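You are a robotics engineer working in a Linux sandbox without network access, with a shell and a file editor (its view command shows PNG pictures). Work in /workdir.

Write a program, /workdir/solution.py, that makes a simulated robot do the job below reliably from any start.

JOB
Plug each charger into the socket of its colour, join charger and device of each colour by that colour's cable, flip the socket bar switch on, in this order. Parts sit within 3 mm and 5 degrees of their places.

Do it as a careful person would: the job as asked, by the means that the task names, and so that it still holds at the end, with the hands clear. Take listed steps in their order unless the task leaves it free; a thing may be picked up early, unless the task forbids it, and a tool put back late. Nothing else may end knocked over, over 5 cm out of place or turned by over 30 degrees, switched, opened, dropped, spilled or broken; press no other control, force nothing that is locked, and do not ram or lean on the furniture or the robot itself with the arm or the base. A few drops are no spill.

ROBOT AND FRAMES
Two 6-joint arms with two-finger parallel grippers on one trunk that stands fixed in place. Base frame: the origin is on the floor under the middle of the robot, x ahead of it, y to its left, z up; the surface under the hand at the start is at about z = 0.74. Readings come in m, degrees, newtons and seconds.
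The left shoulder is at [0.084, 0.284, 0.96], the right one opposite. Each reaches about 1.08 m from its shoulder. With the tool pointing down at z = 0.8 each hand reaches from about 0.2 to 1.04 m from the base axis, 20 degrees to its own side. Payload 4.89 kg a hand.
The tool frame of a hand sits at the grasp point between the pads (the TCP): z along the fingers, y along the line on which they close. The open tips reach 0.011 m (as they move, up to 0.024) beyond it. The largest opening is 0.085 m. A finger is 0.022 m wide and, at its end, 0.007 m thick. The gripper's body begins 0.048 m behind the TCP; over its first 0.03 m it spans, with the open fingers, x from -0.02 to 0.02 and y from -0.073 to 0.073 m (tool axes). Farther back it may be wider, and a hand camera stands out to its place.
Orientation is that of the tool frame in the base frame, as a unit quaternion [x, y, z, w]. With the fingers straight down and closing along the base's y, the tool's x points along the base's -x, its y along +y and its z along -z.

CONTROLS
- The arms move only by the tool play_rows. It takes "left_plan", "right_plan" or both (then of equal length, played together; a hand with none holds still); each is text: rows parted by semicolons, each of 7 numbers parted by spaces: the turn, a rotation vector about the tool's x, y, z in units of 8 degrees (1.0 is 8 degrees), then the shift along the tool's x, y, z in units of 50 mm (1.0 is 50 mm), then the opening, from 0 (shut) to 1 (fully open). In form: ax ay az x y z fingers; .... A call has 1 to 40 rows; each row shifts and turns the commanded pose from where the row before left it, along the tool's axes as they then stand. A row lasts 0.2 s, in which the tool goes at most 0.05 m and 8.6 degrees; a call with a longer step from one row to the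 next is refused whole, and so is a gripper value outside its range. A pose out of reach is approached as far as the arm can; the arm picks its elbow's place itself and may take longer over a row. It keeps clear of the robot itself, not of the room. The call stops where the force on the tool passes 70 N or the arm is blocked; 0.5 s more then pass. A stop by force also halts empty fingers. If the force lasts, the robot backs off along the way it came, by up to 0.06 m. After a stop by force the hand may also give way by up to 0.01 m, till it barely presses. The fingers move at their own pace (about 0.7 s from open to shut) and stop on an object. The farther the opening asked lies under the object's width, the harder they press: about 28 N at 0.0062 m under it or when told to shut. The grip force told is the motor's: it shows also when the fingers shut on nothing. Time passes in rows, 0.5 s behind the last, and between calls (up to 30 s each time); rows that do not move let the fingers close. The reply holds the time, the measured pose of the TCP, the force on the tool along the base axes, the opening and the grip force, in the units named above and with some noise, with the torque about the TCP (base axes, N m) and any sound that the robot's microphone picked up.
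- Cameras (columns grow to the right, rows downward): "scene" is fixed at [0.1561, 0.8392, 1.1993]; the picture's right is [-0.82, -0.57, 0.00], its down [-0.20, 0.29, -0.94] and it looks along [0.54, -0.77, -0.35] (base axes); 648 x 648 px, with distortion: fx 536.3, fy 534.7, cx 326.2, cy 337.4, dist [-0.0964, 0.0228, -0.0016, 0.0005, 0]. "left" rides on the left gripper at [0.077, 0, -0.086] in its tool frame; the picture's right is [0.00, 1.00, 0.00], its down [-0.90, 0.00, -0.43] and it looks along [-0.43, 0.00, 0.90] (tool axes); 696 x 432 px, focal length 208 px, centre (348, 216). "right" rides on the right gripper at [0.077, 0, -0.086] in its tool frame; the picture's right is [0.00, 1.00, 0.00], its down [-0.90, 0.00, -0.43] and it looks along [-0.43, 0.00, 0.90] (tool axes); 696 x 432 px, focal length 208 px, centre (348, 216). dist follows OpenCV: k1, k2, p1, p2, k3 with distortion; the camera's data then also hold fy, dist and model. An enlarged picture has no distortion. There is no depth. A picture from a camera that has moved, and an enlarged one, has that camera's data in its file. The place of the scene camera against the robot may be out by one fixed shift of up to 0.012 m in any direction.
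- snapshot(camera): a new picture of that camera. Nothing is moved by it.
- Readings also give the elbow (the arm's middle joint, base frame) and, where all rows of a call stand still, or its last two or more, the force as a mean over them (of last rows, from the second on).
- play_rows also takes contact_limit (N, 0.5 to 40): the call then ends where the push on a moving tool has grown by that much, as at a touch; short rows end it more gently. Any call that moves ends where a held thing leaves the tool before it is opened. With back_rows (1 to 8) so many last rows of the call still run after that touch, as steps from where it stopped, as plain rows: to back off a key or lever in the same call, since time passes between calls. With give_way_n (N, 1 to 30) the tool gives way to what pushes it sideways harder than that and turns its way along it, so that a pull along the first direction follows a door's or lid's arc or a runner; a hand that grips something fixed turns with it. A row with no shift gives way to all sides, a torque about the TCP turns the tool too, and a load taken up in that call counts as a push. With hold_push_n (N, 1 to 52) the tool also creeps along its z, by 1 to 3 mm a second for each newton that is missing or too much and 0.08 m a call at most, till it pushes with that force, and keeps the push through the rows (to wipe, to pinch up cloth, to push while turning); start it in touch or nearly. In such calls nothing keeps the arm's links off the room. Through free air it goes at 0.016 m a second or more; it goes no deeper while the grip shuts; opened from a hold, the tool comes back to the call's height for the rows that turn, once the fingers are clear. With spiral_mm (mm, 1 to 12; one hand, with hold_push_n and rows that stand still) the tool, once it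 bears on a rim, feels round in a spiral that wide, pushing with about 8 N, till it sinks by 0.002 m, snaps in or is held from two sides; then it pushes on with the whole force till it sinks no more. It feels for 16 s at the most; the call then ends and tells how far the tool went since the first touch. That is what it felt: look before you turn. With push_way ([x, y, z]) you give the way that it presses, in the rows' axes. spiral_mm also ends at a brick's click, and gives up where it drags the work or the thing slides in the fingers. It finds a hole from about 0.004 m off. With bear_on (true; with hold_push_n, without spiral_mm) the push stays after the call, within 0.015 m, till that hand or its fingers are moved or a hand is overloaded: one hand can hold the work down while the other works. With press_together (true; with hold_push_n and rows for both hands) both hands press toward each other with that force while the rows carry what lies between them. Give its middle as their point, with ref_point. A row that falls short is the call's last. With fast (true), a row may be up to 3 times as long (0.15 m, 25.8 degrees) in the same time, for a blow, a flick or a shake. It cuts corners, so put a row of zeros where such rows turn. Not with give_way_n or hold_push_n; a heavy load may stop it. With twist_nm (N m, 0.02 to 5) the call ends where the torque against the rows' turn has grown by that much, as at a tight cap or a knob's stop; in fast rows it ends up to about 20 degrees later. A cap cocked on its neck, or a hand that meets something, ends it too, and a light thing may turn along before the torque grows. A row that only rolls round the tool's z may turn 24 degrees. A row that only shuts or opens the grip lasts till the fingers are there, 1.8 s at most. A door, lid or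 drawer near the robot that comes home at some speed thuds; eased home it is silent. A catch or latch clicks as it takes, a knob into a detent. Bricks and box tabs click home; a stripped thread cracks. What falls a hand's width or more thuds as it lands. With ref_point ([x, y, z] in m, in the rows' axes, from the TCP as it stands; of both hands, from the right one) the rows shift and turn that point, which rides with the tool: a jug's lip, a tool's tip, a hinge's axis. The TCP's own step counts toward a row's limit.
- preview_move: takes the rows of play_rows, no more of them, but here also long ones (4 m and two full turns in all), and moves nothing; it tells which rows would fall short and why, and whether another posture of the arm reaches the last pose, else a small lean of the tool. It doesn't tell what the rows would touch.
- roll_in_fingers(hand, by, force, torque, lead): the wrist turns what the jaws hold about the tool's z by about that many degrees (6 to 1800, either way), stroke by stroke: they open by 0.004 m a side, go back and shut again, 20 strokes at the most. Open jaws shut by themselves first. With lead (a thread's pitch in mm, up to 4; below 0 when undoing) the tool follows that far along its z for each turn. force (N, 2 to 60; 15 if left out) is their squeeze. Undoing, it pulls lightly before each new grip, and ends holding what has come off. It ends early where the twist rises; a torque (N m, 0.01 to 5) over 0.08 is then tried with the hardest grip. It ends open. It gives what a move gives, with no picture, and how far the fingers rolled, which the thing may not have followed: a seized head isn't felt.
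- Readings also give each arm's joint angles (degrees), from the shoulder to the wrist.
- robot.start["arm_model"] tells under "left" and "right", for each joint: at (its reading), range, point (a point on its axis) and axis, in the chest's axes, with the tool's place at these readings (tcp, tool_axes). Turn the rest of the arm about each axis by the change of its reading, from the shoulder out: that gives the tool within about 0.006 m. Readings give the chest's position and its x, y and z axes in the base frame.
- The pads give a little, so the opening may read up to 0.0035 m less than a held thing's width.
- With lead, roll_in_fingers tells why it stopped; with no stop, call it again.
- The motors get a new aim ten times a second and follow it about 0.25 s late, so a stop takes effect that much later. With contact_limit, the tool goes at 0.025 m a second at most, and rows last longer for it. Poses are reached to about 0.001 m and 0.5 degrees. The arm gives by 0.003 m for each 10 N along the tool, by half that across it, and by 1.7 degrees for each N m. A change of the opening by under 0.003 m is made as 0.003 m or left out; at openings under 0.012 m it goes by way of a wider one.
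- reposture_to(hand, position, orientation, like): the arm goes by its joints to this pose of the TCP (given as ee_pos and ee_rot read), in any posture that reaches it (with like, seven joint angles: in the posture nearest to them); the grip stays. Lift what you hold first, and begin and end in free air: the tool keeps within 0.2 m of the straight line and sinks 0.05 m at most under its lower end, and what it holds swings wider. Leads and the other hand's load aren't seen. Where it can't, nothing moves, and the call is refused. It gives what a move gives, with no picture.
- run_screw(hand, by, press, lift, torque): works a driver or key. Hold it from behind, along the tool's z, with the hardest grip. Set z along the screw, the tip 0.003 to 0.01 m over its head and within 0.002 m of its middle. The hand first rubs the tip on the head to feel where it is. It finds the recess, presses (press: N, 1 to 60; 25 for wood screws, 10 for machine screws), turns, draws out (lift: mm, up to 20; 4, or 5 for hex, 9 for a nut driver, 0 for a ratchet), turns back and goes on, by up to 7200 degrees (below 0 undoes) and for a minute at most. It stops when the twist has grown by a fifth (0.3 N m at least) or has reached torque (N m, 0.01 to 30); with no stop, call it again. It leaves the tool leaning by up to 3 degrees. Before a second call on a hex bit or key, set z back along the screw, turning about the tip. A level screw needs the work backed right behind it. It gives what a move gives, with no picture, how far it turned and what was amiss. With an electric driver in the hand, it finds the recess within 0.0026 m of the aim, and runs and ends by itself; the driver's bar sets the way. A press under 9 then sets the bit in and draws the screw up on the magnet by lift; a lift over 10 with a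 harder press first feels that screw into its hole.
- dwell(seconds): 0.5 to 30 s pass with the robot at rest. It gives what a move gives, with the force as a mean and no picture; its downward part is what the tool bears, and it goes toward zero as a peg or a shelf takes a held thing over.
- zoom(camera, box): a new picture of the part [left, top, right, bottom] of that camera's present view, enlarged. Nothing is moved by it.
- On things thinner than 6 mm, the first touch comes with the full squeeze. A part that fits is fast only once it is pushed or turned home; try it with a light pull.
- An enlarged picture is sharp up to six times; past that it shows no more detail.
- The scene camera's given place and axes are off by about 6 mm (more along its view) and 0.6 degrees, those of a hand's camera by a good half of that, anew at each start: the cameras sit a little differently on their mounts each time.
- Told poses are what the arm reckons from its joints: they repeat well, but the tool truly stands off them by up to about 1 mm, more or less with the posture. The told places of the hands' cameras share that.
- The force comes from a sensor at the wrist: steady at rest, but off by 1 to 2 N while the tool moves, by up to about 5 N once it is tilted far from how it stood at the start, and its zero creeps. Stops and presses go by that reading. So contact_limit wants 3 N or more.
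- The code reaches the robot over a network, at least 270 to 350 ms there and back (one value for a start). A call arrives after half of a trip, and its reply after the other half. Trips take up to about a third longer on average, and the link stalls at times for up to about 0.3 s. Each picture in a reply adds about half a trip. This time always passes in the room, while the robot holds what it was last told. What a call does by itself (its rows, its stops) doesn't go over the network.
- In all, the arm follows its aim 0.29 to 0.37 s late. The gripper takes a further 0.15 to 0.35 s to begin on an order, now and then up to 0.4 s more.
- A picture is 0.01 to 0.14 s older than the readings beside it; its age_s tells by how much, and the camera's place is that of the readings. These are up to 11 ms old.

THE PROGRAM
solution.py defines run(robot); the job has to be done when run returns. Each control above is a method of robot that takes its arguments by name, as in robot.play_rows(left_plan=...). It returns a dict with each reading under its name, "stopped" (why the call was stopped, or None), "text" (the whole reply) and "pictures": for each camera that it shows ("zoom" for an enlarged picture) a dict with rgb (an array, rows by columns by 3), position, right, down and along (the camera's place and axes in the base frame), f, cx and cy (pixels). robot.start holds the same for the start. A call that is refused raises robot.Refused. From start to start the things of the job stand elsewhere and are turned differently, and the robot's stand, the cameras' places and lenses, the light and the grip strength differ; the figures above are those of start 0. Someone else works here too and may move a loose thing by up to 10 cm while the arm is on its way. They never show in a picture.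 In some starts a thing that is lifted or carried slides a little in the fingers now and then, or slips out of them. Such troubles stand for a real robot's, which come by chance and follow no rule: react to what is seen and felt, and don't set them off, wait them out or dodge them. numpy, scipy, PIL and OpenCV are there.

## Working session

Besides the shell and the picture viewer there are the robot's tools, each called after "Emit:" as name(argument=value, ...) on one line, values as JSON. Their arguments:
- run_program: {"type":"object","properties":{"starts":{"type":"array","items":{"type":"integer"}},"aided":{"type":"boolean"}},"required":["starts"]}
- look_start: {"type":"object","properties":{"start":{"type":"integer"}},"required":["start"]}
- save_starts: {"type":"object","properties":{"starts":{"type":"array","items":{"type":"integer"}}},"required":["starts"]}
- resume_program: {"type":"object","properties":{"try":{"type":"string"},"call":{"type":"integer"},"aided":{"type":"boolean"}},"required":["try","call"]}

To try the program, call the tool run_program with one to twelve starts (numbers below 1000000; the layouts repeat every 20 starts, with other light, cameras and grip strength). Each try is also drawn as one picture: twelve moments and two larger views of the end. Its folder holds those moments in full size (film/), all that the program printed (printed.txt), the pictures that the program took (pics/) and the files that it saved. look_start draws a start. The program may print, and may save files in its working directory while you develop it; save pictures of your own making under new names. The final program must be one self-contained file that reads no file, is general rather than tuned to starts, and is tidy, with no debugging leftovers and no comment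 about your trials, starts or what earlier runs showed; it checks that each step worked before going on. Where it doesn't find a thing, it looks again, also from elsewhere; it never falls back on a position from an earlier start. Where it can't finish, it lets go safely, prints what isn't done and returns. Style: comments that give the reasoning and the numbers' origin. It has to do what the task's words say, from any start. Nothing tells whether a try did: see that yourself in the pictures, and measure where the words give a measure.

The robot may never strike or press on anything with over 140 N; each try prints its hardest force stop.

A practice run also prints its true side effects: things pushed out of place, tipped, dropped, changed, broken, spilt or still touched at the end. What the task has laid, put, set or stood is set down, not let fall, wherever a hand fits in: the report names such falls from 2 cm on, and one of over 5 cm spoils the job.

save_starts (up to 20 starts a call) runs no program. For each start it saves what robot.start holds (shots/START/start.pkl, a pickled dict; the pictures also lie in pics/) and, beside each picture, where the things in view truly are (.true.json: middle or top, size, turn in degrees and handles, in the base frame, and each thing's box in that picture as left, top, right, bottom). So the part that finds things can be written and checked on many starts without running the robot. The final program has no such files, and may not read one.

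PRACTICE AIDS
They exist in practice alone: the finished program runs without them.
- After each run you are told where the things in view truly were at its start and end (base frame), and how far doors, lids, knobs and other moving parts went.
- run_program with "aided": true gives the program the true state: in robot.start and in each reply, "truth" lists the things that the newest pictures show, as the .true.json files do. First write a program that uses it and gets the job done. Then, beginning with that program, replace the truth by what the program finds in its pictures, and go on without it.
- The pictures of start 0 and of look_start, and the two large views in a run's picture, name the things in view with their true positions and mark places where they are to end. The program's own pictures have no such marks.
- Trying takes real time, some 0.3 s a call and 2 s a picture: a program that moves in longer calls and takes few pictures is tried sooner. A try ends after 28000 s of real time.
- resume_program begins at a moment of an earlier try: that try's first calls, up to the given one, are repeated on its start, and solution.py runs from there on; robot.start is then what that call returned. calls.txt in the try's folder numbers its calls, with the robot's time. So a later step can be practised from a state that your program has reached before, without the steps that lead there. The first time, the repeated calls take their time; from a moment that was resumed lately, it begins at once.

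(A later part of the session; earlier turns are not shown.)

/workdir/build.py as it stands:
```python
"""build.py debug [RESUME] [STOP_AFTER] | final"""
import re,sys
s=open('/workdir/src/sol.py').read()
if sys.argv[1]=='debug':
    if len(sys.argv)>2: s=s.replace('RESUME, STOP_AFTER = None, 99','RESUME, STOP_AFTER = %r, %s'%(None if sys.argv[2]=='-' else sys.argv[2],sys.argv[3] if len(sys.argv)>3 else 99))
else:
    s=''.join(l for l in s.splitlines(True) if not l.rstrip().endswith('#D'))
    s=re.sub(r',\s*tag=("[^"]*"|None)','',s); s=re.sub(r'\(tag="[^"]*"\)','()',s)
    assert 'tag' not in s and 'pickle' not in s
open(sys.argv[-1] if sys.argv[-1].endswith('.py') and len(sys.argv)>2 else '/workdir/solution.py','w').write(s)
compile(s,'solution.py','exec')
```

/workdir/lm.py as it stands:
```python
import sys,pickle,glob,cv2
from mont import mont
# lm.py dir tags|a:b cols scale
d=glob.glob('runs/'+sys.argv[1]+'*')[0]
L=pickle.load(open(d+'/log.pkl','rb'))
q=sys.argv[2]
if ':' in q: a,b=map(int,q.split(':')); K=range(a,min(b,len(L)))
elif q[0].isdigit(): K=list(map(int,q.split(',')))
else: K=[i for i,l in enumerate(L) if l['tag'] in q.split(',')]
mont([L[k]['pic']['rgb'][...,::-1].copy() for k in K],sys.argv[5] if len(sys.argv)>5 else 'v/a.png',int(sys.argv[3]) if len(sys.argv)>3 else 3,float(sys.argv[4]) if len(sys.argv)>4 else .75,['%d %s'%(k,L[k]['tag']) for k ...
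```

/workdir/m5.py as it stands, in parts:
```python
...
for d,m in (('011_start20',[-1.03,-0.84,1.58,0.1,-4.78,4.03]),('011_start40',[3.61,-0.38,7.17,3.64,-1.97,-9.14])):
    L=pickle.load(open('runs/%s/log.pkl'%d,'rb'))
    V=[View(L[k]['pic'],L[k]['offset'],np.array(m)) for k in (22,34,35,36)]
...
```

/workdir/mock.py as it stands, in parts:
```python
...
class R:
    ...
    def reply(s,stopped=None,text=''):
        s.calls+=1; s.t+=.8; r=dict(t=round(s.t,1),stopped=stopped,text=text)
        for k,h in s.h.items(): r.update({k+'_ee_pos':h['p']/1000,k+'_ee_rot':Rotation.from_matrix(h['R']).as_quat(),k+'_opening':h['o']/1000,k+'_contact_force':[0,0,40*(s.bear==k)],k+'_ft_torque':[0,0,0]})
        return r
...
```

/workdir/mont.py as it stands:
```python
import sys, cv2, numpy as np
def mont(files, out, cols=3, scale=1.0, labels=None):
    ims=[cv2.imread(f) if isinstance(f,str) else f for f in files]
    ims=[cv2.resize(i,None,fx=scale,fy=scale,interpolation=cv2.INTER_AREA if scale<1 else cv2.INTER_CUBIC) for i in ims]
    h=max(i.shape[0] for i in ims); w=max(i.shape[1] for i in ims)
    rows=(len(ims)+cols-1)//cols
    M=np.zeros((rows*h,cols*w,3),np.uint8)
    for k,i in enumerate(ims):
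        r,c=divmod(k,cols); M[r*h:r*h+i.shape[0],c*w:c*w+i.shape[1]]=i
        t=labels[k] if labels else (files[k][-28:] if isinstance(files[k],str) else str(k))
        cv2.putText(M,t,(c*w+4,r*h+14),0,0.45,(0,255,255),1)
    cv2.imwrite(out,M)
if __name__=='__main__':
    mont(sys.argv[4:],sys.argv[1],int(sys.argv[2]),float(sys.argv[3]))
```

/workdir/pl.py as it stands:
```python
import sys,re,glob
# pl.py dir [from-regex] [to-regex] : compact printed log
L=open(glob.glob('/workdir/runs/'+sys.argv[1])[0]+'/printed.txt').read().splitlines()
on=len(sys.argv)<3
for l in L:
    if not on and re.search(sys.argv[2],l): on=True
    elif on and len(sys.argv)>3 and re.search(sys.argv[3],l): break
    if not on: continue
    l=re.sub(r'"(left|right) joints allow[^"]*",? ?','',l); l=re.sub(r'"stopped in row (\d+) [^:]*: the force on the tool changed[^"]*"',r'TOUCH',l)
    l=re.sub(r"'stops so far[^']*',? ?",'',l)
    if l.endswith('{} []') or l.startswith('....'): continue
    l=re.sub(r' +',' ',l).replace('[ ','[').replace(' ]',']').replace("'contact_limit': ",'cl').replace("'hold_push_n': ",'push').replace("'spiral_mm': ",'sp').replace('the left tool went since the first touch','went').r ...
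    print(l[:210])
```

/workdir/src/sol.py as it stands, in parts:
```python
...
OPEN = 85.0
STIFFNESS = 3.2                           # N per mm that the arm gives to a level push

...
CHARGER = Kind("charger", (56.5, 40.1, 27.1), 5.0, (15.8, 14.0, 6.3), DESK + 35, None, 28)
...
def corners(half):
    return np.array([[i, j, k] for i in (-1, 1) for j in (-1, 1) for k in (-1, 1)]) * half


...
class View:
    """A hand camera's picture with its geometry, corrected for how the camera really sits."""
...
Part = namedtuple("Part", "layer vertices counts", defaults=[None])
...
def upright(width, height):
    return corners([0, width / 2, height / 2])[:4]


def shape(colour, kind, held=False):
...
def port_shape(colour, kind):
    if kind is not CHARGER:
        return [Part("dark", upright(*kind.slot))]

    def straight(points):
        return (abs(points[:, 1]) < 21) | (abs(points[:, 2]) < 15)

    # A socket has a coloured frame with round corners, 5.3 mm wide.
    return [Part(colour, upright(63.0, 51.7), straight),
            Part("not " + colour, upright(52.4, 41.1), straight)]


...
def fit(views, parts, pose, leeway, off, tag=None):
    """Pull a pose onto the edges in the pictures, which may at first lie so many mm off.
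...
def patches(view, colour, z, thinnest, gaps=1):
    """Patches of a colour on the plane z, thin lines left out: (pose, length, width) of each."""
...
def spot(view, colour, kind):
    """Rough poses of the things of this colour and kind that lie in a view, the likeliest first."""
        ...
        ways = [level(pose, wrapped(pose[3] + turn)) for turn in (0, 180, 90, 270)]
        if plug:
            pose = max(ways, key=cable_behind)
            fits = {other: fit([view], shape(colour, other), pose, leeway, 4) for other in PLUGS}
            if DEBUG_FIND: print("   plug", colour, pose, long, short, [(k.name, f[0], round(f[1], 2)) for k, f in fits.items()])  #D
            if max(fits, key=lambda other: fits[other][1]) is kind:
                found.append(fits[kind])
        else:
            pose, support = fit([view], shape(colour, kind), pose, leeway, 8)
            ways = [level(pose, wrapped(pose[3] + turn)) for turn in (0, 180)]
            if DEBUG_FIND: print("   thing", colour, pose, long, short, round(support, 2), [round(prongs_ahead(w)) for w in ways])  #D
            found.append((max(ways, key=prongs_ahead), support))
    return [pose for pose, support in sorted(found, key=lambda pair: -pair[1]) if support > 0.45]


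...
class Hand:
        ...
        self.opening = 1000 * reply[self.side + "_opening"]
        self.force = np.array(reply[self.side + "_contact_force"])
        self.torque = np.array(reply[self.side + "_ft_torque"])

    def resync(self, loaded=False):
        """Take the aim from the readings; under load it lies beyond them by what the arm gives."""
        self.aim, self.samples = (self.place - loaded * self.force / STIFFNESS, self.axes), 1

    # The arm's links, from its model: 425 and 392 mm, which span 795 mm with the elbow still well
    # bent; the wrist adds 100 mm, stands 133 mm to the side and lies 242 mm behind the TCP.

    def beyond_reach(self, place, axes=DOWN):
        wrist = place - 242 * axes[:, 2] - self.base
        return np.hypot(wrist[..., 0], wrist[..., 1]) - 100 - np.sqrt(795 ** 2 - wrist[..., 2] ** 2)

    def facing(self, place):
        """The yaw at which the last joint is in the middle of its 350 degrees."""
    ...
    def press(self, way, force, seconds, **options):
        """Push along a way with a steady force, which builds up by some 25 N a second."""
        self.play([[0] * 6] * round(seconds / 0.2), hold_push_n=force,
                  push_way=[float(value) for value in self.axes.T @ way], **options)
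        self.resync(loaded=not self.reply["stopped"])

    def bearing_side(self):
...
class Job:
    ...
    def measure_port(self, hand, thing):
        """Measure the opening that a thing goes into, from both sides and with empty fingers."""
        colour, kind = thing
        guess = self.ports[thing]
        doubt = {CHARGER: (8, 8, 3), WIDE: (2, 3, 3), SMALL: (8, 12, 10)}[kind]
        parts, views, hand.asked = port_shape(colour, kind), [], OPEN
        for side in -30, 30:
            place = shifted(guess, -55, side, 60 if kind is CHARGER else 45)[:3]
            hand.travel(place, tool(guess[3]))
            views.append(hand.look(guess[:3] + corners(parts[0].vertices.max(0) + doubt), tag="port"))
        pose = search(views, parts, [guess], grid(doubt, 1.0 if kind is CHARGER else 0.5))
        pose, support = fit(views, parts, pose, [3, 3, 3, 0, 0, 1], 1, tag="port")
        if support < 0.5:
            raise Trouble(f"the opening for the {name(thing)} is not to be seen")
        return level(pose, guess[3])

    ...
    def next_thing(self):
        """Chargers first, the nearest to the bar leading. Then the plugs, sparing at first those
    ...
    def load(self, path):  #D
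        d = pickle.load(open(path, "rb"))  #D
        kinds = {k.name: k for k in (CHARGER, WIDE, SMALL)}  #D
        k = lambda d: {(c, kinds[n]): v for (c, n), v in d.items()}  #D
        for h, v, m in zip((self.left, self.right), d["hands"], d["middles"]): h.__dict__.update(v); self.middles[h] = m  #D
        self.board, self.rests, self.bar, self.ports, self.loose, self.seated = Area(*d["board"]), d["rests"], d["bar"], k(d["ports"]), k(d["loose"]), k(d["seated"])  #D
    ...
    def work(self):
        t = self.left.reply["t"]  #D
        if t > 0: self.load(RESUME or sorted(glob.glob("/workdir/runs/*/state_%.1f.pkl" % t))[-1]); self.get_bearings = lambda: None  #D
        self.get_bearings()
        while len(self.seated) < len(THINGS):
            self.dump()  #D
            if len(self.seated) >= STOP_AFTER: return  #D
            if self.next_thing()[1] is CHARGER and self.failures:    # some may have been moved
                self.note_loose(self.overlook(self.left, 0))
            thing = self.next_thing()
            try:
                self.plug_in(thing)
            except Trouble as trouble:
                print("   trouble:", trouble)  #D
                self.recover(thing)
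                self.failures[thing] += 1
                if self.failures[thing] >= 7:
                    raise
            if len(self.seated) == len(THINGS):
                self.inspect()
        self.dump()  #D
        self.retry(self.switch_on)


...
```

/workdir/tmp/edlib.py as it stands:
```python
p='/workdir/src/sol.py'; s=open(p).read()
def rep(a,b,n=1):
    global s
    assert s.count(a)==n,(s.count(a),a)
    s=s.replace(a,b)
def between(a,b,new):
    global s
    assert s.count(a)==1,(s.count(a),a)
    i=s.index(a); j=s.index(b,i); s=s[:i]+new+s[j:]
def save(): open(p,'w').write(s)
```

Emit:
resume_program(try="016_start8", call=59)

```text
start 8: the program ran to its end; ended at 430 s after 153 calls; force stops 0; side effects: none; picture: runs/018_start8/film.png
truly, at the start (base frame, m): red charger middle [0.748, 0.347, 0.775], turned 177.0 degrees; green charger middle [0.743, 0.267, 0.775], turned 177.0 degrees; yellow charger middle [0.653, 0.353, 0.775], turned 177.0 degrees; purple charger middle [0.648, 0.273, 0.775], turned 177.0 degrees; red cable middle [0.684, -0.02, 0.746]; red wide plug middle [0.664, 0.144, 0.748], turned 91.0 degrees; red small plug middle [0.704, 0.143, 0.748], turned 88.0 degrees; green cable middle [0.6, -0.02, 0.746]; green wide plug middle [0.58, 0.144, 0.748], turned 91.0 degrees; green small plug middle [0.62, 0.143, 0.748], turned 87.0 degrees; yellow cable middle [0.684, -0.39, 0.746]; yellow wide plug middle [0.664, -0.226, 0.748], turned 91.0 degrees; yellow small plug middle [0.704, -0.227, 0.748], turned 89.0 degrees; purple cable middle [0.6, -0.39, 0.746]; purple wide plug middle [0.58, -0.226, 0.748], turned 91.0 degrees; purple small plug middle [0.62, -0.227, 0.748], turned 89.0 degrees
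truly, at the end (base frame, m): red charger middle [0.845, 0.412, 0.781], turned 26.0 degrees; green charger middle [0.845, 0.26, 0.781], turned 59.0 degrees; yellow charger middle [0.844, 0.184, 0.781], turned 29.0 degrees; purple charger middle [0.845, 0.336, 0.782], turned 84.0 degrees; red cable middle [0.684, -0.02, 0.746]; red wide plug middle [0.664, 0.144, 0.748], turned 91.0 degrees; red small plug middle [0.704, 0.143, 0.748], turned 88.0 degrees; green cable middle [0.6, -0.02, 0.746]; green wide plug middle [0.58, 0.144, 0.748], turned 91.0 degrees; green small plug middle [0.62, 0.143, 0.748], turned 87.0 degrees; yellow cable middle [0.684, -0.39, 0.746]; yellow wide plug middle [0.664, -0.226, 0.748], turned 91.0 degrees; yellow small plug middle [0.704, -0.227, 0.748], turned 89.0 degrees; purple cable middle [0.6, -0.39, 0.746]; purple wide plug middle [0.58, -0.226, 0.748], turned 91.0 degrees; purple small plug middle [0.62, -0.227, 0.748], turned 89.0 degrees
ntact_limit': 4} ["stopped in row 7 (left hand): the force on the tool changed by as much as was asked; the commanded pose now lies on the row's line, as far along as the tool got"]
   tip t [ 1.   0.1 -0.1] 0 False [-0.3 -0.   0.2]
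   l t 408.4 [823.  411.5 793.5] [-0.1 -1.3  0.5] F [-7.4 -0.3  1.5] o 40.0 {'hold_push_n': 9} []
   tip l [ 1.   0.1 -0.2] 7 False [-0.2 -0.4  0.3]
   l t 417.5 [833.6 411.7 794.6] [-0.3 -1.3  0.5] F [-0.8 -0.3 -0.9] o 40.0 {'hold_push_n': 9, 'spiral_mm': 2} ['the left tool went since the first touch: [0.0105, 0.0001, 0.0013]', 'stopped in row 2 (left hand): it sank and bears again, or is held from two sides; the commanded pose is now the measured one']
   tip s [11.6  0.1  0.9] 1 False [-0.4 -0.4  0.3]
   l t 420.7 [840.2 411.5 793.9] [-0.2 -2.8  0.3] F [-27.8  -1.1   5.4] o 40.0 {'hold_push_n': 28} ['heard: snap']
   tip p [17.9 -0.  -0.9] 28 True [-0.3 -1.9  0.2]
   missed left [839.9 411.4 860. ] [-2.4  0.   1.6]
END False 4 429.5 {'red charger': 3} 
............................................................................................................................................................................................................................................................................................................................................................................................................................................................................................................................................................................................................................................................................................................................................................................................................................................................................................................................................................................................................................................................................................................................................................................................................................................................................................................................................................................................................................................................................................................................................................
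```

```bash
cd /workdir && python3 tab.py '018_*' | cut -c1-300; python3 pl.py 018_start8 | grep -v "tip \|believed\|fit .* held" | cut -c1-200 | head -70; python3 lm.py 018_start8 survey,lying,around 4 0.5
```

```text
##### 018_start8
rc0 98| <: a finger met something beside the red charger>
rc1 113| <not there red charger> DROP <: it slipped out of the fingers>
gc0 177| t-0.2 l-0.2 s10.6 p16.9/28S
yc0 232| t-0.2 l-0.3 s10.6 p16.8/26S
pc0 285| H#26(0.5 -0.1 -6 -1.3;.92) t-0.6 l-0.6 s10 p16.4/25S
rc2 342| DROP <: it slipped out of the fingers>
rc3 365| <not there red charger> L#39(772.8 33.3 2.8 -0.1;.46) S#39(753.4 33.3 -4.5 -0.1;.88) H#40(-0.4 0.1 0 4.1;.95) t1 l1 s11.6 p17.9/28S
===== red charger 0 left t 98.7
 fit 2 lying [740.2 346.8 776.4 -3.5 -1.1 -0.] 0.87
 l t 107.3 [740.4 346.8 808.1] [-3.6 -0.1 -0.1] F [0.6 0.5 1.6] o 58.5 {cl8} [TOUCH]
 trouble: a finger met something beside the red charger
loose rw[664 141 748 90] yw[661 -225 748 89] gw[579 142 748 90] pw[577 -225 748 90] rs[704 142 748 90] ys[701 -225 748 90] gs[619 142 748 90] ps[617 -225 748 90] rc[740 347 777 -4] yc[644 351 781 -3] 
===== red charger 1 left t 113.7
 fit 6 lying [740.4 346.8 776.9 -3.8 -1.4 -2.5] 0.93
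 l t 130.8 [741.5 346.5 799.6] [85.9 0.2 0.] F [0.2 -0.4 0.5] o 68.4 {cl8} []
 carry [741.5 346.7 705. 458.] 823.55
 l t 143.4 [704.8 457.7 777.8] [73.6 0.1 0.1] F [0.6 -0.5 0.5] o 55.9 {cl5} [TOUCH]
 not there red charger
loose rw[664 141 748 90] yw[661 -225 748 89] gw[579 142 748 90] pw[577 -225 748 90] rs[704 137 748 90] ys[701 -225 748 90] gs[619 142 748 90] ps[617 -225 748 90] yc[645 353 779 -3] gc[734 295 776 -4] 
 fit 12 lying [705.2 457.5 754.1 -16.5 -1.3 0.2] 1.00
 l t 165.9 [704.5 457.4 767.2] [-16.2 0 -0.1] F [0.3 -0.4 0.] o 52.5 {cl8} []
 carry [705.1 457.2 756.2 411.6] 799.55
 l t 170.3 [754.3 412.1 812.7] [-0.9 -0.2 -0.] F [0.3 0.2 0.2] o 7.8 {} ['stopped in row 6 (left hand): the held thing left the tool; the commanded pose is now the measured one']
 trouble: it slipped out of the fingers
loose rw[664 141 748 90] yw[661 -225 748 89] gw[580 142 748 90] pw[577 -225 748 90] rs[704 141 748 90] ys[701 -225 748 90] gs[620 142 748 90] ps[617 -225 748 90] yc[645 351 781 -3] gc[734 296 778 -3] 
===== green charger 0 left t 177.3
 fit 15 lying [734.5 296.3 776.7 -3.2 -0.4 0.7] 0.92
 l t 189.2 [734.2 296. 790.] [-3.3 0.1 0.1] F [0.5 -0.4 0.6] o 58.1 {cl8} []
 carry [734.5 295.8 756. 259.7] 799.55
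 held [-0.2 0.3 0 0.2 0.2 0.] 0.97
 l t 198.6 [801.4 260.1 795.1] [-0.3 -0.5 -0.3] F [0.1 0.1 0.1] o 40.0 {cl8} []
 held [-0.4 -0.2 0 -0.4 1.5 0.] 0.84
 l t 204.7 [821.6 259.1 792.6] [-0.3 -1.6 0.2] F [-0.3 -1.1 -0.9] o 40.0 {cl4} [TOUCH]
 l t 206.8 [821.8 258.9 792.9] [0. -2.2 0.2] F [-8.7 0 -0.1] o 40.0 {push9} []
 l t 221.5 [832.5 259.4 795.8] [-0.3 -2. 1.3] F [-1. 0 -0.2] o 40.0 {push9, sp2} ['went: [0.0107, 0.0004, 0.0026]', 'stopped in row 2 (left hand): it sank and bears again, or is held from two sides; t
 l t 224.8 [839.1 259.2 795.2] [-0.2 -3.3 1.3] F [-27.8 1.4 2.7] o 40.0 {push28} ['heard: snap']
 missed left [838.9 259.3 860.] [-2. 0.5 0.6]
loose rw[664 141 748 90] yw[661 -225 748 89] gw[580 142 748 90] pw[577 -225 748 90] rs[704 141 748 90] ys[701 -225 748 90] gs[620 142 748 90] ps[617 -225 748 90] yc[645 351 781 -3] pc[640 273 779 -3] 
===== yellow charger 0 left t 232.3
 fit 20 lying [645.2 352.7 777.6 -3.5 -0.4 1.2] 0.88
 l t 244.8 [645.5 352.8 789.9] [-3.1 -0.1 -0.] F [0. -0.6 -0.1] o 58.1 {cl8} []
 carry [645.2 352.8 755.7 183.6] 823.55
 held [-0.2 0.1 0 -0.2 -0.2 0.] 0.90
 l t 255.8 [800.7 182.6 795.3] [0.3 0.5 -0.1] F [0.1 -0.7 0.] o 40.0 {cl8} []
 held [-0. -0.1 0 0.1 0.7 0.] 0.98
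 l t 261.9 [821.1 183.5 793.6] [0.3 -0.7 -0.2] F [-0.7 0 -0.4] o 40.0 {cl4} [TOUCH]
 l t 263.9 [821.1 183.5 793.8] [0.2 -1. -0.2] F [-7.9 0.8 0.6] o 40.0 {push9} []
 l t 274.6 [831.9 182.7 795.2] [0.8 -0.8 1.4] F [-1.3 -0.8 0.4] o 40.0 {push9, sp2} ['went: [0.0108, -0.001, 0.0014]', 'stopped in row 2 (left hand): it sank and bears again, or is held from two sides
 l t 277.9 [838.4 182.7 794.9] [0.6 -2.2 1.4] F [-26. 2.6 5.2] o 40.0 {push28} ['heard: snap']
 missed left [838.2 182.8 860.] [-1.7 0.7 1.9]
loose rw[664 141 748 90] yw[661 -225 748 89] gw[580 142 748 90] pw[577 -225 748 90] rs[704 142 748 90] ys[701 -225 748 90] gs[620 142 748 90] ps[617 -225 748 90] pc[640 273 779 -3] rc[737 417 773 -11]
===== purple charger 0 left t 285.5
 fit 25 lying [640.8 272.8 777. -3.5 -0.5 0.6] 0.99
 l t 296.9 [640.6 272.2 790.] [-3.4 0 0.1] F [0.8 -0.5 -0.2] o 58.1 {cl8} []
 carry [640.7 272.3 756.5 335.7] 799.55
 held [0.5 -0.1 -6. 0.2 -1.3 0.] 0.92
 l t 306.4 [800.5 335.6 800.8] [-0.2 1.1 0.] F [0.2 -0.6 -0.5] o 40.0 {cl8} []
 held [-1. 0.1 0 0. 2.1 0.] 0.89
 l t 312.5 [821.5 335.6 798.5] [-0.2 -0.8 0.1] F [0.4 -0.7 -0.5] o 40.0 {cl4} [TOUCH]
 l t 314.5 [821.6 335.5 798.8] [-0.1 -1.1 0.1] F [-7.4 -0.6 1.6] o 40.0 {push9} []
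 l t 330.7 [832.3 335.1 801.8] [-1.3 -1.3 3.1] F [-1.1 -0.5 0.3] o 40.0 {push9, sp2} ['went: [0.0107, -0.0002, 0.0027]', 'stopped in row 2 (left hand): it sank and bears again, or is held from two sid
 l t 333.9 [839.1 334.7 801.5] [-1. -2.7 3.1] F [-25.3 0.8 4.7] o 40.0 {push28} ['heard: snap']
 missed left [838.8 334.7 860.] [-1.9 0.8 1.1]
loose rw[664 141 748 90] yw[661 -225 748 89] gw[580 142 748 90] pw[577 -225 748 90] rs[704 141 748 90] ys[701 -225 748 90] gs[620 142 748 90] ps[617 -225 748 90] rc[737 417 773 -11]
===== red charger 2 left t 342.1
 fit 31 lying [743.5 429.2 753.6 -8.4 -2.6 0.8] 0.99
 l t 354.8 [743.4 429.1 766.3] [-8.4 -0.1 0.1] F [0.9 -0.8 0.2] o 58.1 {cl8} []
 carry [743.4 428.7 756.2 411.6] 799.55
 l t 359.1 [755.7 411.7 813.1] [-0.2 0.2 -0.2] F [0. -0.3 0.1] o 26.3 {} ['stopped in row 5 (left hand): the held thing left the tool; the commanded pose is now the measured one']
 trouble: it slipped out of the fingers
loose rw[664 141 748 90] yw[661 -225 748 89] gw[580 142 748 90] pw[577 -225 748 90] rs[704 141 748 90] ys[701 -225 748 90] gs[620 142 748 90] ps[617 -225 748 90] rc[748 441 773 38]
===== red charger 3 left t 365.2
 not there red charger
loose rw[664 141 748 90] yw[661 -225 748 89] gw[580 142 748 90] pw[577 -225 748 90] rs[704 137 748 90] ys[701 -225 748 90] gs[620 142 748 90] ps[617 -225 748 90]
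loose rw[664 141 748 90] yw[661 -225 748 89] gw[580 142 748 90] pw[577 -225 748 90] rs[704 141 748 90] ys[701 -225 748 90] gs[620 141 748 90] ps[617 -225 748 90] rc[748 441 773 38]
 fit 39 lying [750.2 449.4 772.8 33.3 2.8 -0.1] 0.46
 fit 39 slanted [754.9 452.8 753.4 33.3 -4.5 -0.1] 0.88
```

View /workdir/v/a.png

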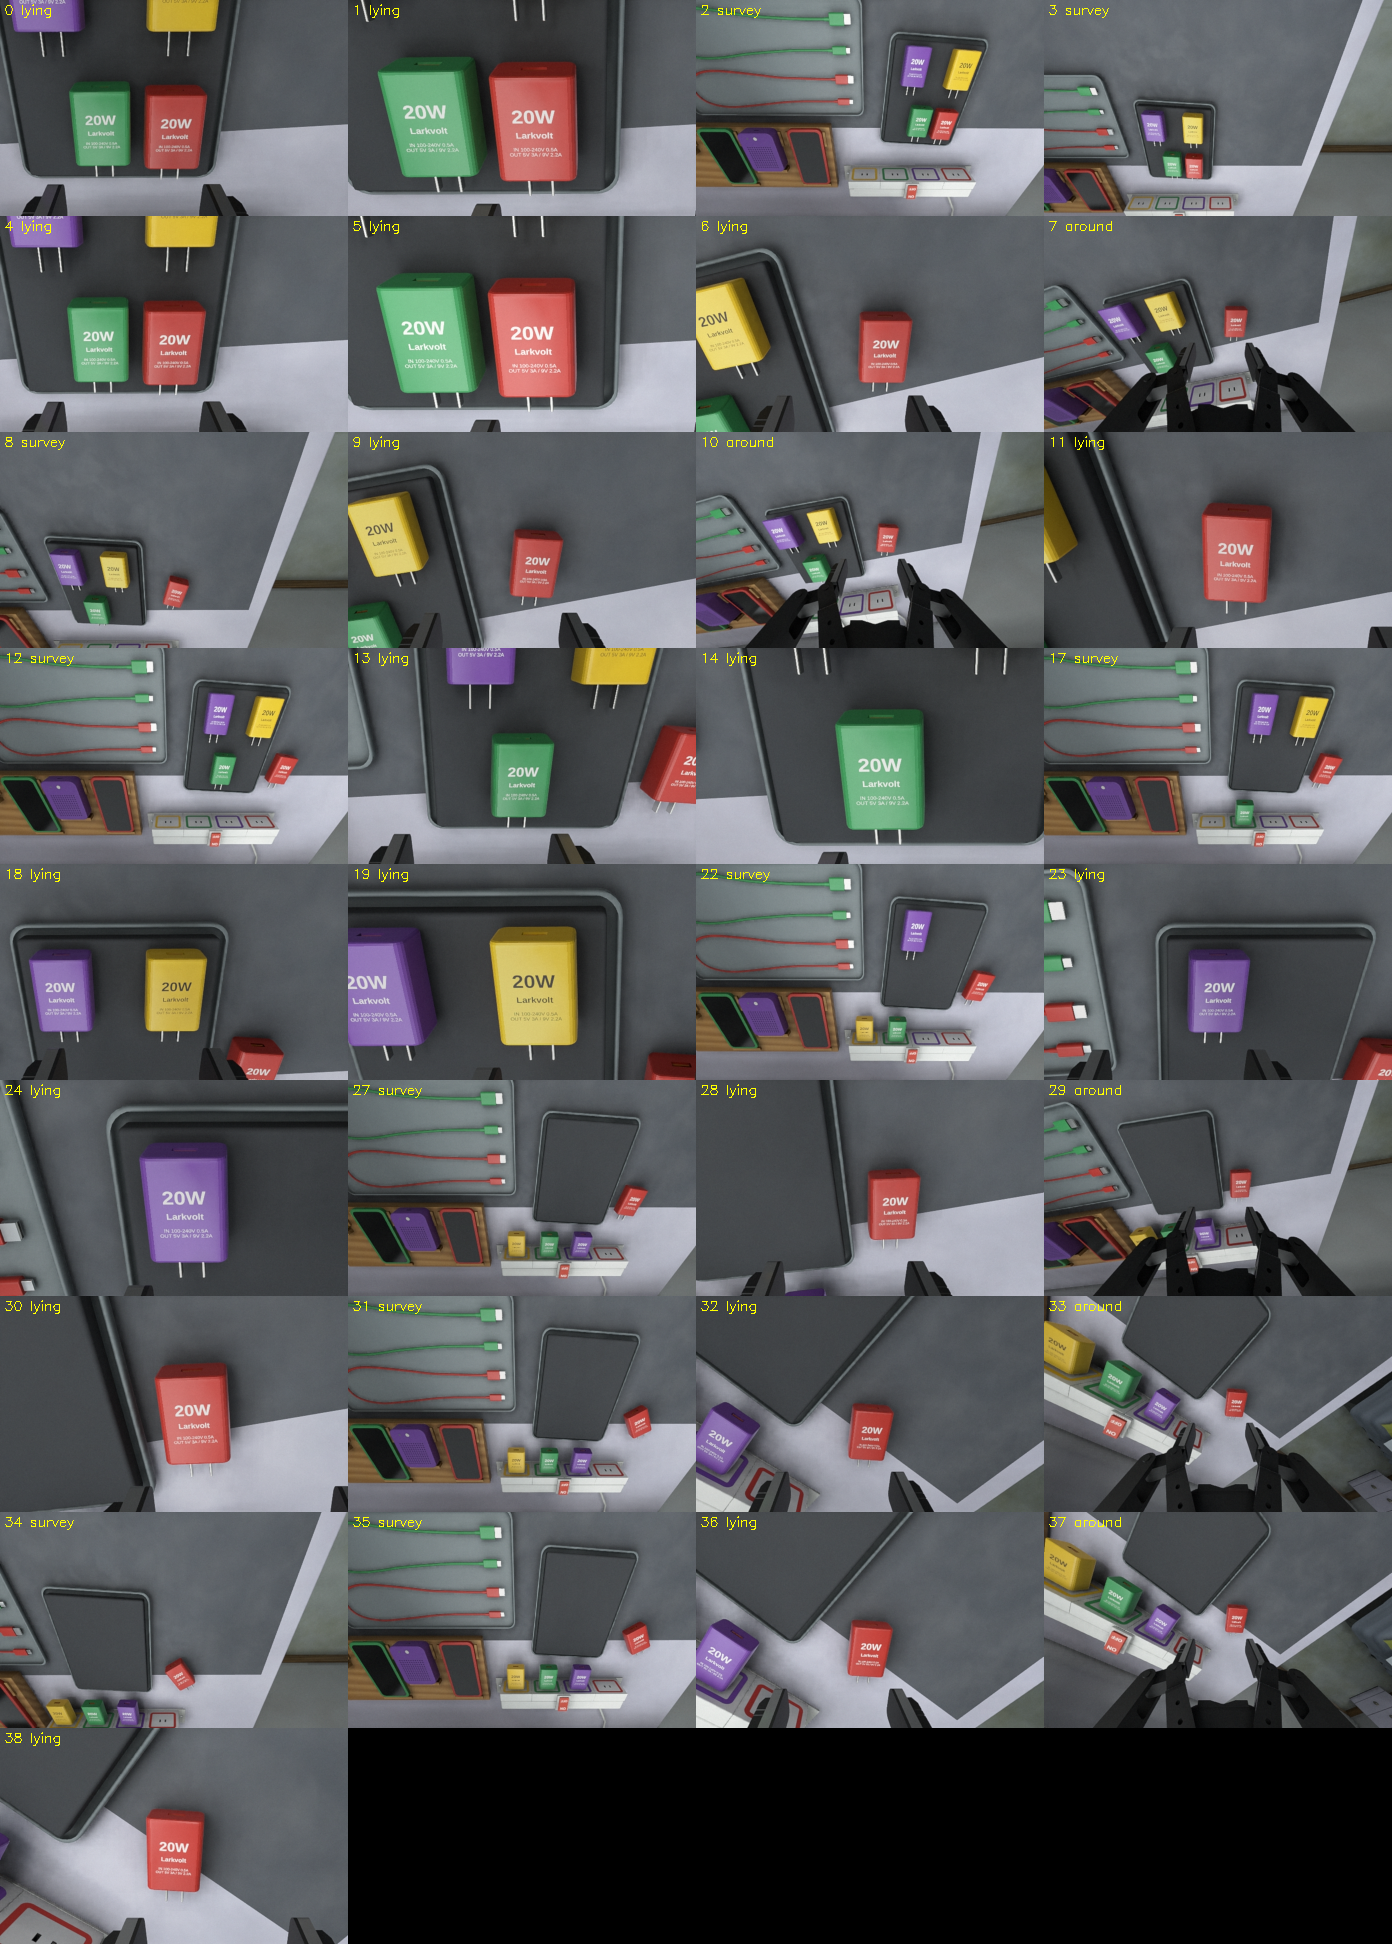

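```bash
cd /workdir && cat > t14.py <<'E'
from t7 import *
np.set_printoptions(precision=1,suppress=True,linewidth=200)
S.DEBUG_FIND=True
L=pickle.load(open('runs/%s/log.pkl'%sys.argv[1],'rb'))
for n in map(int,sys.argv[2].split(',')):
    e=L[n]; v=S.View(e['pic'],e['offset'],e['mount'],e['cast']); print('##',n,e['tag'],v.eye)
    for c in S.COLOURS:
        print(' ',c,[(np.rint(p[:2]),l,s) for p,l,s in [(p,round(l),round(s)) for p,l,s in S.patches(v,c,S.CHARGER.level,15,11)] if p[0]<800 and p[1]>150])
        S.spot(v,c,S.CHARGER)
E
python3 t14.py 018_start8 2,3,6,12,32 2>&1 | sed 's/array//g' | grep -v "^  [a-z]* \[\]" | cut -c1-170
```

```text
## 2 survey [ 596.1  196.4 1141.2]
  red [(([742., 349.]), 70, 53)]
   thing red [739.8 347.2 777.2 176.5   0.    0. ] 69.67188262939453 52.86446762084961 0.88 [-2, 36]
  yellow [(([647., 354.]), 63, 53)]
   thing yellow [644.3 351.4 781.  176.7   0.    0. ] 62.73813247680664 52.58711624145508 1.0 [0, 42]
  green [(([736., 298.]), 69, 50)]
   thing green [734.  296.6 777.  177.1   0.    0. ] 68.90601348876953 50.14250946044922 0.71 [-1, 34]
  purple [(([642., 274.]), 62, 48)]
   thing purple [639.7 272.7 779.4 176.7   0.    0. ] 62.0683479309082 47.65896224975586 1.0 [-1, 46]
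## 3 survey [ 491.7  403.4 1140.9]
  red [(([742., 345.]), 78, 48), (([689., 159.]), 21, 15), (([652., 157.]), 25, 17)]
   thing red [740.1 345.9 776.4 176.8   0.    0. ] 77.8814468383789 47.98310852050781 1.0 [-1, 7]
  yellow [(([647., 352.]), 71, 47)]
   thing yellow [644.4 353.1 777.1 176.8   0.    0. ] 71.11319732666016 46.78565979003906 0.6 [-1, 36]
  green [(([736., 294.]), 78, 49), (([574., 156.]), 26, 17)]
   thing green [735.5 294.3 775.4 176.6   0.    0. ] 78.34908294677734 49.15604019165039 1.0 [-2, 21]
  purple [(([642., 271.]), 71, 50)]
   thing purple [639.8 272.7 778.1 176.4   0.    0. ] 70.96253967285156 50.303470611572266 1.0 [0, 33]
## 6 lying [615.3 449.4 941.9]
  red [(([697., 457.]), 61, 40)]
   thing red [701.1 456.4 768.1 168.7   0.    0. ] 61.43980026245117 40.133174896240234 0.31 [-1, 29]
  yellow [(([648., 350.]), 64, 54)]
  green [(([721., 302.]), 46, 42)]
## 12 survey [ 596.4  197.3 1141.9]
  red [(([736., 418.]), 62, 53)]
   thing red [737.7 418.5 772.6 173.3   0.    0. ] 61.66322708129883 53.27887725830078 0.6 [-2, 6]
  yellow [(([647., 354.]), 63, 53)]
   thing yellow [644.8 351.4 781.1 176.5   0.    0. ] 62.941646575927734 52.64922332763672 1.0 [0, 41]
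  green [(([737., 297.]), 70, 50)]
   thing green [734.4 296.5 777.6 176.7   0.    0. ] 69.86563110351562 50.09171676635742 1.0 [-1, 34]
  purple [(([642., 274.]), 63, 47)]
   thing purple [640.4 272.8 778.9 176.6   0.    0. ] 62.58525466918945 47.23885726928711 1.0 [0, 46]
## 32 lying [702.5 363.5 959.5]
  red [(([750., 445.]), 62, 41)]
   thing red [752.2 447.6 770.7  40.1   0.    0. ] 62.017024993896484 41.49311828613281 0.25 [1, -1]
```

```bash
cd /workdir && cat > tmp/st2.py <<'E'
import re,glob,numpy as np,sys
np.set_printoptions(precision=1,suppress=True,linewidth=200)
arr=lambda s:np.array(s.replace(',',' ').split(),float)
R={'c':[],'w':[],'s':[]}
for d in sorted(glob.glob('/workdir/runs/'+sys.argv[1])):
    row={'c':[],'w':[],'s':[]}
    for l in open(d+'/printed.txt'):
        if m:=re.match(r'===== (\w+) (\w)',l): k=m[2]
        elif m:=re.match(r'   tip (\w) \[(.*?)\] \S+ \w+ \[(.*?)\]',l):
            if m[1]=='t': t=arr(m[2]); a=arr(m[3])
            if m[1]=='s' and arr(m[2])[0]-t[0]>2: row[k].append(np.r_[arr(m[2])[1:],arr(m[3])-a]); R[k].append(row[k][-1])
    print(d[-8:],*[ '(%.1f %.1f r%.1f)'%(v[0],v[1],v[4]) for v in row['c']])
for k,v in R.items(): print(k,len(v),np.median(v,0),np.std(v,0))
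E
python3 tmp/st2.py '01[68]_*'
```

```text
6_start1 (0.3 2.3 r0.8) (-0.0 3.1 r0.7) (0.4 2.7 r-0.1) (0.5 2.2 r0.8)
_start14 (0.6 0.1 r-0.3) (0.2 -0.3 r0.2) (0.2 2.4 r-0.9) (0.1 1.2 r0.4) (-0.2 1.8 r0.8)
_start18 (0.7 3.8 r0.2) (0.2 2.9 r-1.2) (-0.3 2.3 r-1.1) (0.4 2.1 r-0.1)
6_start2 (0.3 2.1 r0.8) (0.3 1.8 r0.5) (0.2 1.5 r0.1) (-0.4 0.4 r-1.1)
6_start3 (0.0 1.0 r-0.8) (0.3 2.3 r0.5) (0.2 1.4 r0.2) (0.4 2.2 r0.6)
6_start5 (-0.3 2.3 r0.3) (-0.2 1.0 r1.7) (-0.3 0.9 r1.4) (0.3 1.1 r-0.3)
6_start8 (-0.1 1.8 r-0.4) (0.1 -0.6 r-2.0) (-0.3 1.1 r0.4) (-0.2 1.5 r-0.3) (0.4 -0.6 r-0.5) (-0.0 1.4 r-0.9)
6_start9 (-0.9 2.4 r0.8) (-1.0 2.2 r0.1) (0.1 3.2 r1.5) (-0.1 2.2 r0.1)
8_start8 (-0.0 2.7 r1.1) (0.0 1.8 r1.6) (-0.2 2.3 r3.0) (0.1 0.9 r0.1)
c 39 [ 0.1  1.8  0.  -0.4  0.2] [0.4 1.  0.7 0.5 0.9]
w 21 [-0.3 -0.2 -0.3 -0.1 -0.3] [1.6 3.  0.5 0.4 1.4]
s 33 [-0.1  0.1  0.  -0.4 -0.5] [0.7 0.9 0.3 0.3 1.2]
```

```bash
cd /workdir && cat > tmp/ed33.py <<'E'
from edlib import *
rep('STIFFNESS = 3.2 ','STIFFNESS = 4.3 ')
between('''    def resync(self, loaded=False):''','''    # The arm's links''','''    def resync(self, lead=0.0):
        """Take the aim from the readings; under load it leads them by what the arm gives."""
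        self.aim, self.samples = (self.place + lead, self.axes), 1

''')
rep('''        self.resync(loaded=not self.reply["stopped"])
''','''        self.resync(0.0 if self.reply["stopped"] else way * max(-self.force @ way, 0) / STIFFNESS)
''')
rep('''    # A socket has a coloured frame with round corners, 5.3 mm wide.
    return [Part(colour, upright(63.0, 51.7), straight),
            Part("not " + colour, upright(52.4, 41.1), straight)]''','''    # A socket has a coloured frame with round corners, 5.3 mm wide; a charger sits 1.8 mm high in it.
    return [Part(colour, upright(63.0, 51.7) - 1.8 * Z, straight),
            Part("not " + colour, upright(52.4, 41.1) - 1.8 * Z, straight)]''')
rep('''        return (abs(points[:, 1]) < 21) | (abs(points[:, 2]) < 15)''','''        return (abs(points[:, 1]) < 21) | (abs(points[:, 2] + 1.8) < 15)''')
rep('corners(parts[0].vertices.max(0) + doubt)','corners(abs(parts[0].vertices).max(0) + doubt)')
rep('''        doubt = {CHARGER: (8, 8, 3),''','''        doubt = {CHARGER: (8, 8, 4),''')
rep('''            pose, support = fit([view], shape(colour, kind), pose, leeway, 8)
''','''            # A charger lies in its tray, or 21.5 mm lower on the desk.
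            sight = np.r_[(pose[:3] - view.eye) / (view.eye[2] - pose[2]), 0, 0, 0]
            pose, support = max((fit([view], shape(colour, kind), pose + lower * sight, leeway, 8)
                                 for lower in ((0, 21.5) if kind is CHARGER else (0,))),
                                key=lambda pair: pair[1])
''')
rep('''            if self.next_thing()[1] is CHARGER and self.failures:    # some may have been moved
''','''            if self.next_thing()[1] is CHARGER:   # it or its neighbours may have been moved
''')
save()
E
cd tmp && python3 ed33.py && cd .. && python3 t14.py 018_start8 2,3,6,7,12,32,33,34,35 2>&1 | sed 's/array//g' | grep  "##\|thing" | sed -E 's/([0-9]+\.[0-9])[0-9]{4,}/\1/g' | cut -c1-170
```

```text
## 2 survey [ 596.1  196.4 1141.2]
   thing red [739.8 347.2 777.2 176.5   0.    0. ] 69.6 52.8 0.88 [-2, 36]
   thing yellow [644.3 351.4 781.  176.7   0.    0. ] 62.7 52.5 1.0 [0, 42]
   thing green [734.  296.6 777.  177.1   0.    0. ] 68.9 50.1 0.71 [-1, 34]
   thing purple [639.7 272.7 779.4 176.7   0.    0. ] 62.0 47.6 1.0 [-1, 46]
## 3 survey [ 491.7  403.4 1140.9]
   thing red [740.1 345.9 776.4 176.8   0.    0. ] 77.8 47.9 1.0 [-1, 7]
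   thing yellow [644.4 353.1 777.1 176.8   0.    0. ] 71.1 46.7 0.6 [-1, 36]
   thing green [735.5 294.3 775.4 176.6   0.    0. ] 78.3 49.1 1.0 [-2, 21]
   thing purple [639.8 272.7 778.1 176.4   0.    0. ] 70.9 50.3 1.0 [0, 33]
## 6 lying [615.3 449.4 941.9]
   thing red [705.7 457.8 753.1 163.7   0.    0. ] 61.4 40.1 1.0 [-1, 42]
## 7 around [615.3 449.4 941.9]
   thing red [705.7 457.8 753.6 163.3   0.    0. ] 62.5 41.4 1.0 [-2, 23]
   thing yellow [645.  354.6 780.5 176.4   0.    0. ] 66.3 56.0 1.0 [0, 41]
   thing green [734.8 294.9 775.6 176.5   0.    0. ] 81.4 63.7 0.82 [-2, 3]
   thing purple [649.4 263.  776.5  86.6   0.    0. ] 66.8 65.1 0.39 [1, 1]
## 12 survey [ 596.4  197.3 1141.9]
   thing red [744.2 431.3 751.8 170.6   0.    0. ] 61.6 53.2 1.0 [-2, 8]
   thing yellow [644.8 351.4 781.1 176.5   0.    0. ] 62.9 52.6 1.0 [0, 41]
   thing green [734.4 296.5 777.6 176.7   0.    0. ] 69.8 50.0 1.0 [-1, 34]
   thing purple [640.4 272.8 778.9 176.6   0.    0. ] 62.5 47.2 1.0 [0, 46]
## 32 lying [702.5 363.5 959.5]
   thing red [754.8 453.8 751.   33.4   0.    0. ] 62.0 41.4 0.72 [4, -1]
## 33 around [702.5 363.6 959.5]
   thing red [754.6 454.3 750.7  33.8   0.    0. ] 62.5 42.6 0.94 [2, -1]
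   thing red [989.6 258.3 754.9 178.9   0.    0. ] 68.8 32.9 0.46 [-1, 2]
   thing purple [ 853.6  334.1  777.3 -179.9    0.     0. ] 94.0 66.0 0.69 [-1, 2]
## 34 survey [ 548.4  438.3 1072.6]
   thing red [756.  452.2 751.2  34.2   0.    0. ] 67.5 44.9 0.92 [5, -1]
## 35 survey [ 596.9  197.1 1143.2]
   thing red [755.5 453.9 751.8  34.2   0.    0. ] 71.1 45.9 0.95 [5, 0]
   thing red [962.9 309.1 754.3  -1.2   0.    0. ] 52.6 28.1 0.4 [2, -1]
   thing yellow [ 850.2  183.1  776.8 -181.     0.     0. ] 84.0 66.0 0.81 [-1, 2]
   thing green [ 842.7  261.4  774.4 -181.2    0.     0. ] 84.0 70.0 0.94 [-2, 2]
   thing purple [843.1 338.9 774.4  -1.3   0.    0. ] 85.0 76.0 0.88 [2, -3]
```

```bash
cd /workdir && python3 mock.py 100 -50 2>&1 | grep -E "^(END|Stopped|Trace|   rest)" | cut -c1-200 | tail -6; python3 build.py debug /workdir/runs/016_start14/state_1011.4.pkl 12
```

```text
   rest [947.1 -52.8 793.7]
   rest [936.1 -41.2 793.7]
   rest [ 943.9 -107.8  792.2]
Traceback (most recent call last):
```

Emit:
resume_program(try="016_start14", call=428)

```text
start 14: the program ran to its end; ended at 1269 s after 134 calls; force stops 1, the hardest at 70 N; side effects: none; picture: runs/019_start14/film.png
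truly, at the start (base frame, m): red charger middle [0.776, 0.351, 0.775], turned 171.0 degrees; green charger middle [0.764, 0.272, 0.775], turned 171.0 degrees; yellow charger middle [0.682, 0.366, 0.775], turned 171.0 degrees; purple charger middle [0.67, 0.286, 0.775], turned 171.0 degrees; red cable middle [0.734, -0.02, 0.746]; red wide plug middle [0.714, 0.144, 0.748], turned 91.0 degrees; red small plug middle [0.754, 0.143, 0.748], turned 88.0 degrees; green cable middle [0.65, -0.02, 0.746]; green wide plug middle [0.63, 0.144, 0.748], turned 91.0 degrees; green small plug middle [0.67, 0.143, 0.748], turned 87.0 degrees; yellow cable middle [0.734, -0.39, 0.746]; yellow wide plug middle [0.714, -0.226, 0.748], turned 91.0 degrees; yellow small plug middle [0.754, -0.227, 0.748], turned 89.0 degrees; purple cable middle [0.65, -0.39, 0.746]; purple wide plug middle [0.63, -0.226, 0.748], turned 91.0 degrees; purple small plug middle [0.67, -0.227, 0.748], turned 89.0 degrees
truly, at the end (base frame, m): red charger middle [0.894, 0.412, 0.781], turned -10.0 degrees; green charger middle [0.894, 0.26, 0.781], turned -2.0 degrees; yellow charger middle [0.895, 0.184, 0.781], turned -18.0 degrees; purple charger middle [0.891, 0.336, 0.781], turned -25.0 degrees; red cable middle [0.69, 0.251, 0.762]; red wide plug middle [0.848, 0.413, 0.779], turned -11.0 degrees; red small plug middle [0.788, 0.055, 0.775], turned -17.0 degrees; green cable middle [0.706, 0.074, 0.759]; green wide plug middle [0.848, 0.261, 0.779], turned -4.0 degrees; green small plug middle [0.788, -0.134, 0.775], turned 8.0 degrees; yellow cable middle [0.7, -0.016, 0.764]; yellow wide plug middle [0.848, 0.184, 0.78], turned -38.0 degrees; yellow small plug middle [0.798, -0.229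, 0.782], turned 34.0 degrees; purple cable middle [0.618, -0.091, 0.756]; purple wide plug middle [0.633, -0.244, 0.751], turned 72.0 degrees; purple small plug middle [0.792, -0.041, 0.785], turned 4.0 degrees
-3.4  2.7 15.3] o 17.2 {'hold_push_n': 16} []
   flat 17.2 [ 630.4 -239.4  767.3]
   trouble: the fingers closed to 17.2 mm on the purple wide plug
   missed left [ 630.4 -239.4  860. ] [-0.5  0.3 -4.5]
===== purple wide plug 6 left t 1227.7
   fit 26 port [855.6 334.9 776.7  -0.    0.   -0.6] 0.61
   fit 28 lying [ 632.5 -242.6  749.3  -29.6   -5.8    6.5] 0.81
   l t 1247.2 [ 630.5 -240.9  767.1] [-29.8  -0.    0. ] F [-1.   0.   3.4] o 25.2 {'contact_limit': 5} []
   floor at -1.6605014877767417
   aslant 18.0 [ 629.9 -241.9  768.1]
   l t 1258.0 [ 630.1 -241.7  767.4] [-29.2  -0.    0. ] F [-3.9  3.1 15.4] o 17.6 {'hold_push_n': 16} []
   flat 17.6 [ 630.1 -241.8  767.4]
   trouble: the fingers closed to 17.6 mm on the purple wide plug
   missed left [ 629.9 -241.7  860. ] [ 0.  -0.4 -4.3]
Stopped: the fingers closed to 17.6 mm on the purple wide plug. Not done: purple wide plug, switch.
   missed left [ 350.  340. 1010.] [2.8 2.2 0.4]
END False 11 1268.7 {'purple wide plug': 7} 
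............................................................................................................................................................................................................................................................................................................................................................................................................................................................................................................................................................................................................................................................................................................................................................................................................................................................................................................................................................................................................................................................................................................................................................................................................................................................................................................................................................................................................................................................................................................................................................
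```

```bash
cd /workdir; python3 mock.py 100 -50 2>&1 | tail -8 | cut -c1-200; python3 pl.py 019_start14 | cut -c1-170 | head -34; python3 mont.py v/a.png 1 0.9 runs/019_start14/fit_004_lying.jpg runs/019_start14/fit_028_lying.jpg
```

```text
    self.fetch(thing, turn)
    ~~~~~~~~~~^^^^^^^^^^^^^
  File "/workdir/src/sol.py", line 1097, in fetch
    goal = None if direct else self.clear_place(hand, thing)
                               ~~~~~~~~~~~~~~~~^^^^^^^^^^^^^
  File "/workdir/src/sol.py", line 1068, in clear_place
    places = find_clearings(view, tip(thing[1]) + 6)
TypeError: <lambda>() takes 1 positional argument but 2 were given
===== purple wide plug 0 left t 1011.4
 fit 2 port [855.7 334.8 776.5 0 0 -0.4] 0.90
 missed left [642.5 -202.2 839.8] [-1.4 1.4 -0.5]
 fit 4 lying [631.8 -230.7 750. -18. -4.7 4.2] 0.63
 fit 4 slanted [631.7 -230.7 750.5 -17.5 -4.1 23.1] 0.91
 l t 1033.0 [629.1 -230.5 766.9] [-17.7 0.2 0.] F [0.1 -0.4 1.6] o 25.6 {cl5} []
 floor at -3.0940979532874735
 aslant 18.0 [628.5 -229.9 770.5]
 l t 1043.3 [629.1 -230. 767.4] [-17.1 0.1 0.] F [-3.1 2.4 16.4] o 17.2 {push16} []
 flat 17.2 [629.1 -230.1 767.4]
 trouble: the fingers closed to 17.2 mm on the purple wide plug
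 missed left [629. -230.1 860.] [-0.3 0.2 -3.8]
===== purple wide plug 1 left t 1048.3
 missed left [800.7 304.8 821.5] [2.2 -1.9 -1.2]
 fit 6 port [855.5 335. 776.9 0 0 -0.6] 0.62
 missed left [622.6 -259.3 842.5] [2.2 -0.9 -0.7]
 fit 8 lying [632.8 -233.9 749. -19.9 -5.8 7.8] 0.83
 l t 1068.9 [629.6 -232.6 767.1] [-20.2 0.2 0.] F [-0.8 0 3.8] o 20.4 {cl5} []
 floor at -1.3527477371848136
 aslant 18.0 [630.1 -233.4 767.5]
 l t 1079.1 [631. -233.8 767.5] [-19.7 -0.2 -0.2] F [-4.3 4.2 15.] o 17.6 {push16} []
 flat 17.6 [630.9 -233.8 767.5]
 trouble: the fingers closed to 17.6 mm on the purple wide plug
 missed left [630.7 -233.9 860.] [-0.2 0.3 -5.]
===== purple wide plug 2 left t 1084.4
 fit 10 port [855.6 335. 776.4 0 0 -0.6] 0.61
 fit 12 lying [633. -236.2 749.1 -22.3 -5.6 6.6] 0.77
 l t 1103.9 [630.4 -235.2 766.7] [-22.3 -0.1 -0.] F [-0.7 0.2 2.8] o 29.2 {cl5} []
 floor at -1.9001856308940432
 aslant 18.0 [630.4 -235.1 767.6]
 l t 1114.1 [630.6 -235.8 767.2] [-22.1 0.1 0.] F [-2.1 1.3 16.4] o 17.6 {push16} []
 flat 17.6 [630.6 -235.8 767.2]
 trouble: the fingers closed to 17.6 mm on the purple wide plug
 missed left [630.4 -235.6 860.] [-0.8 0.8 -4.9]
```

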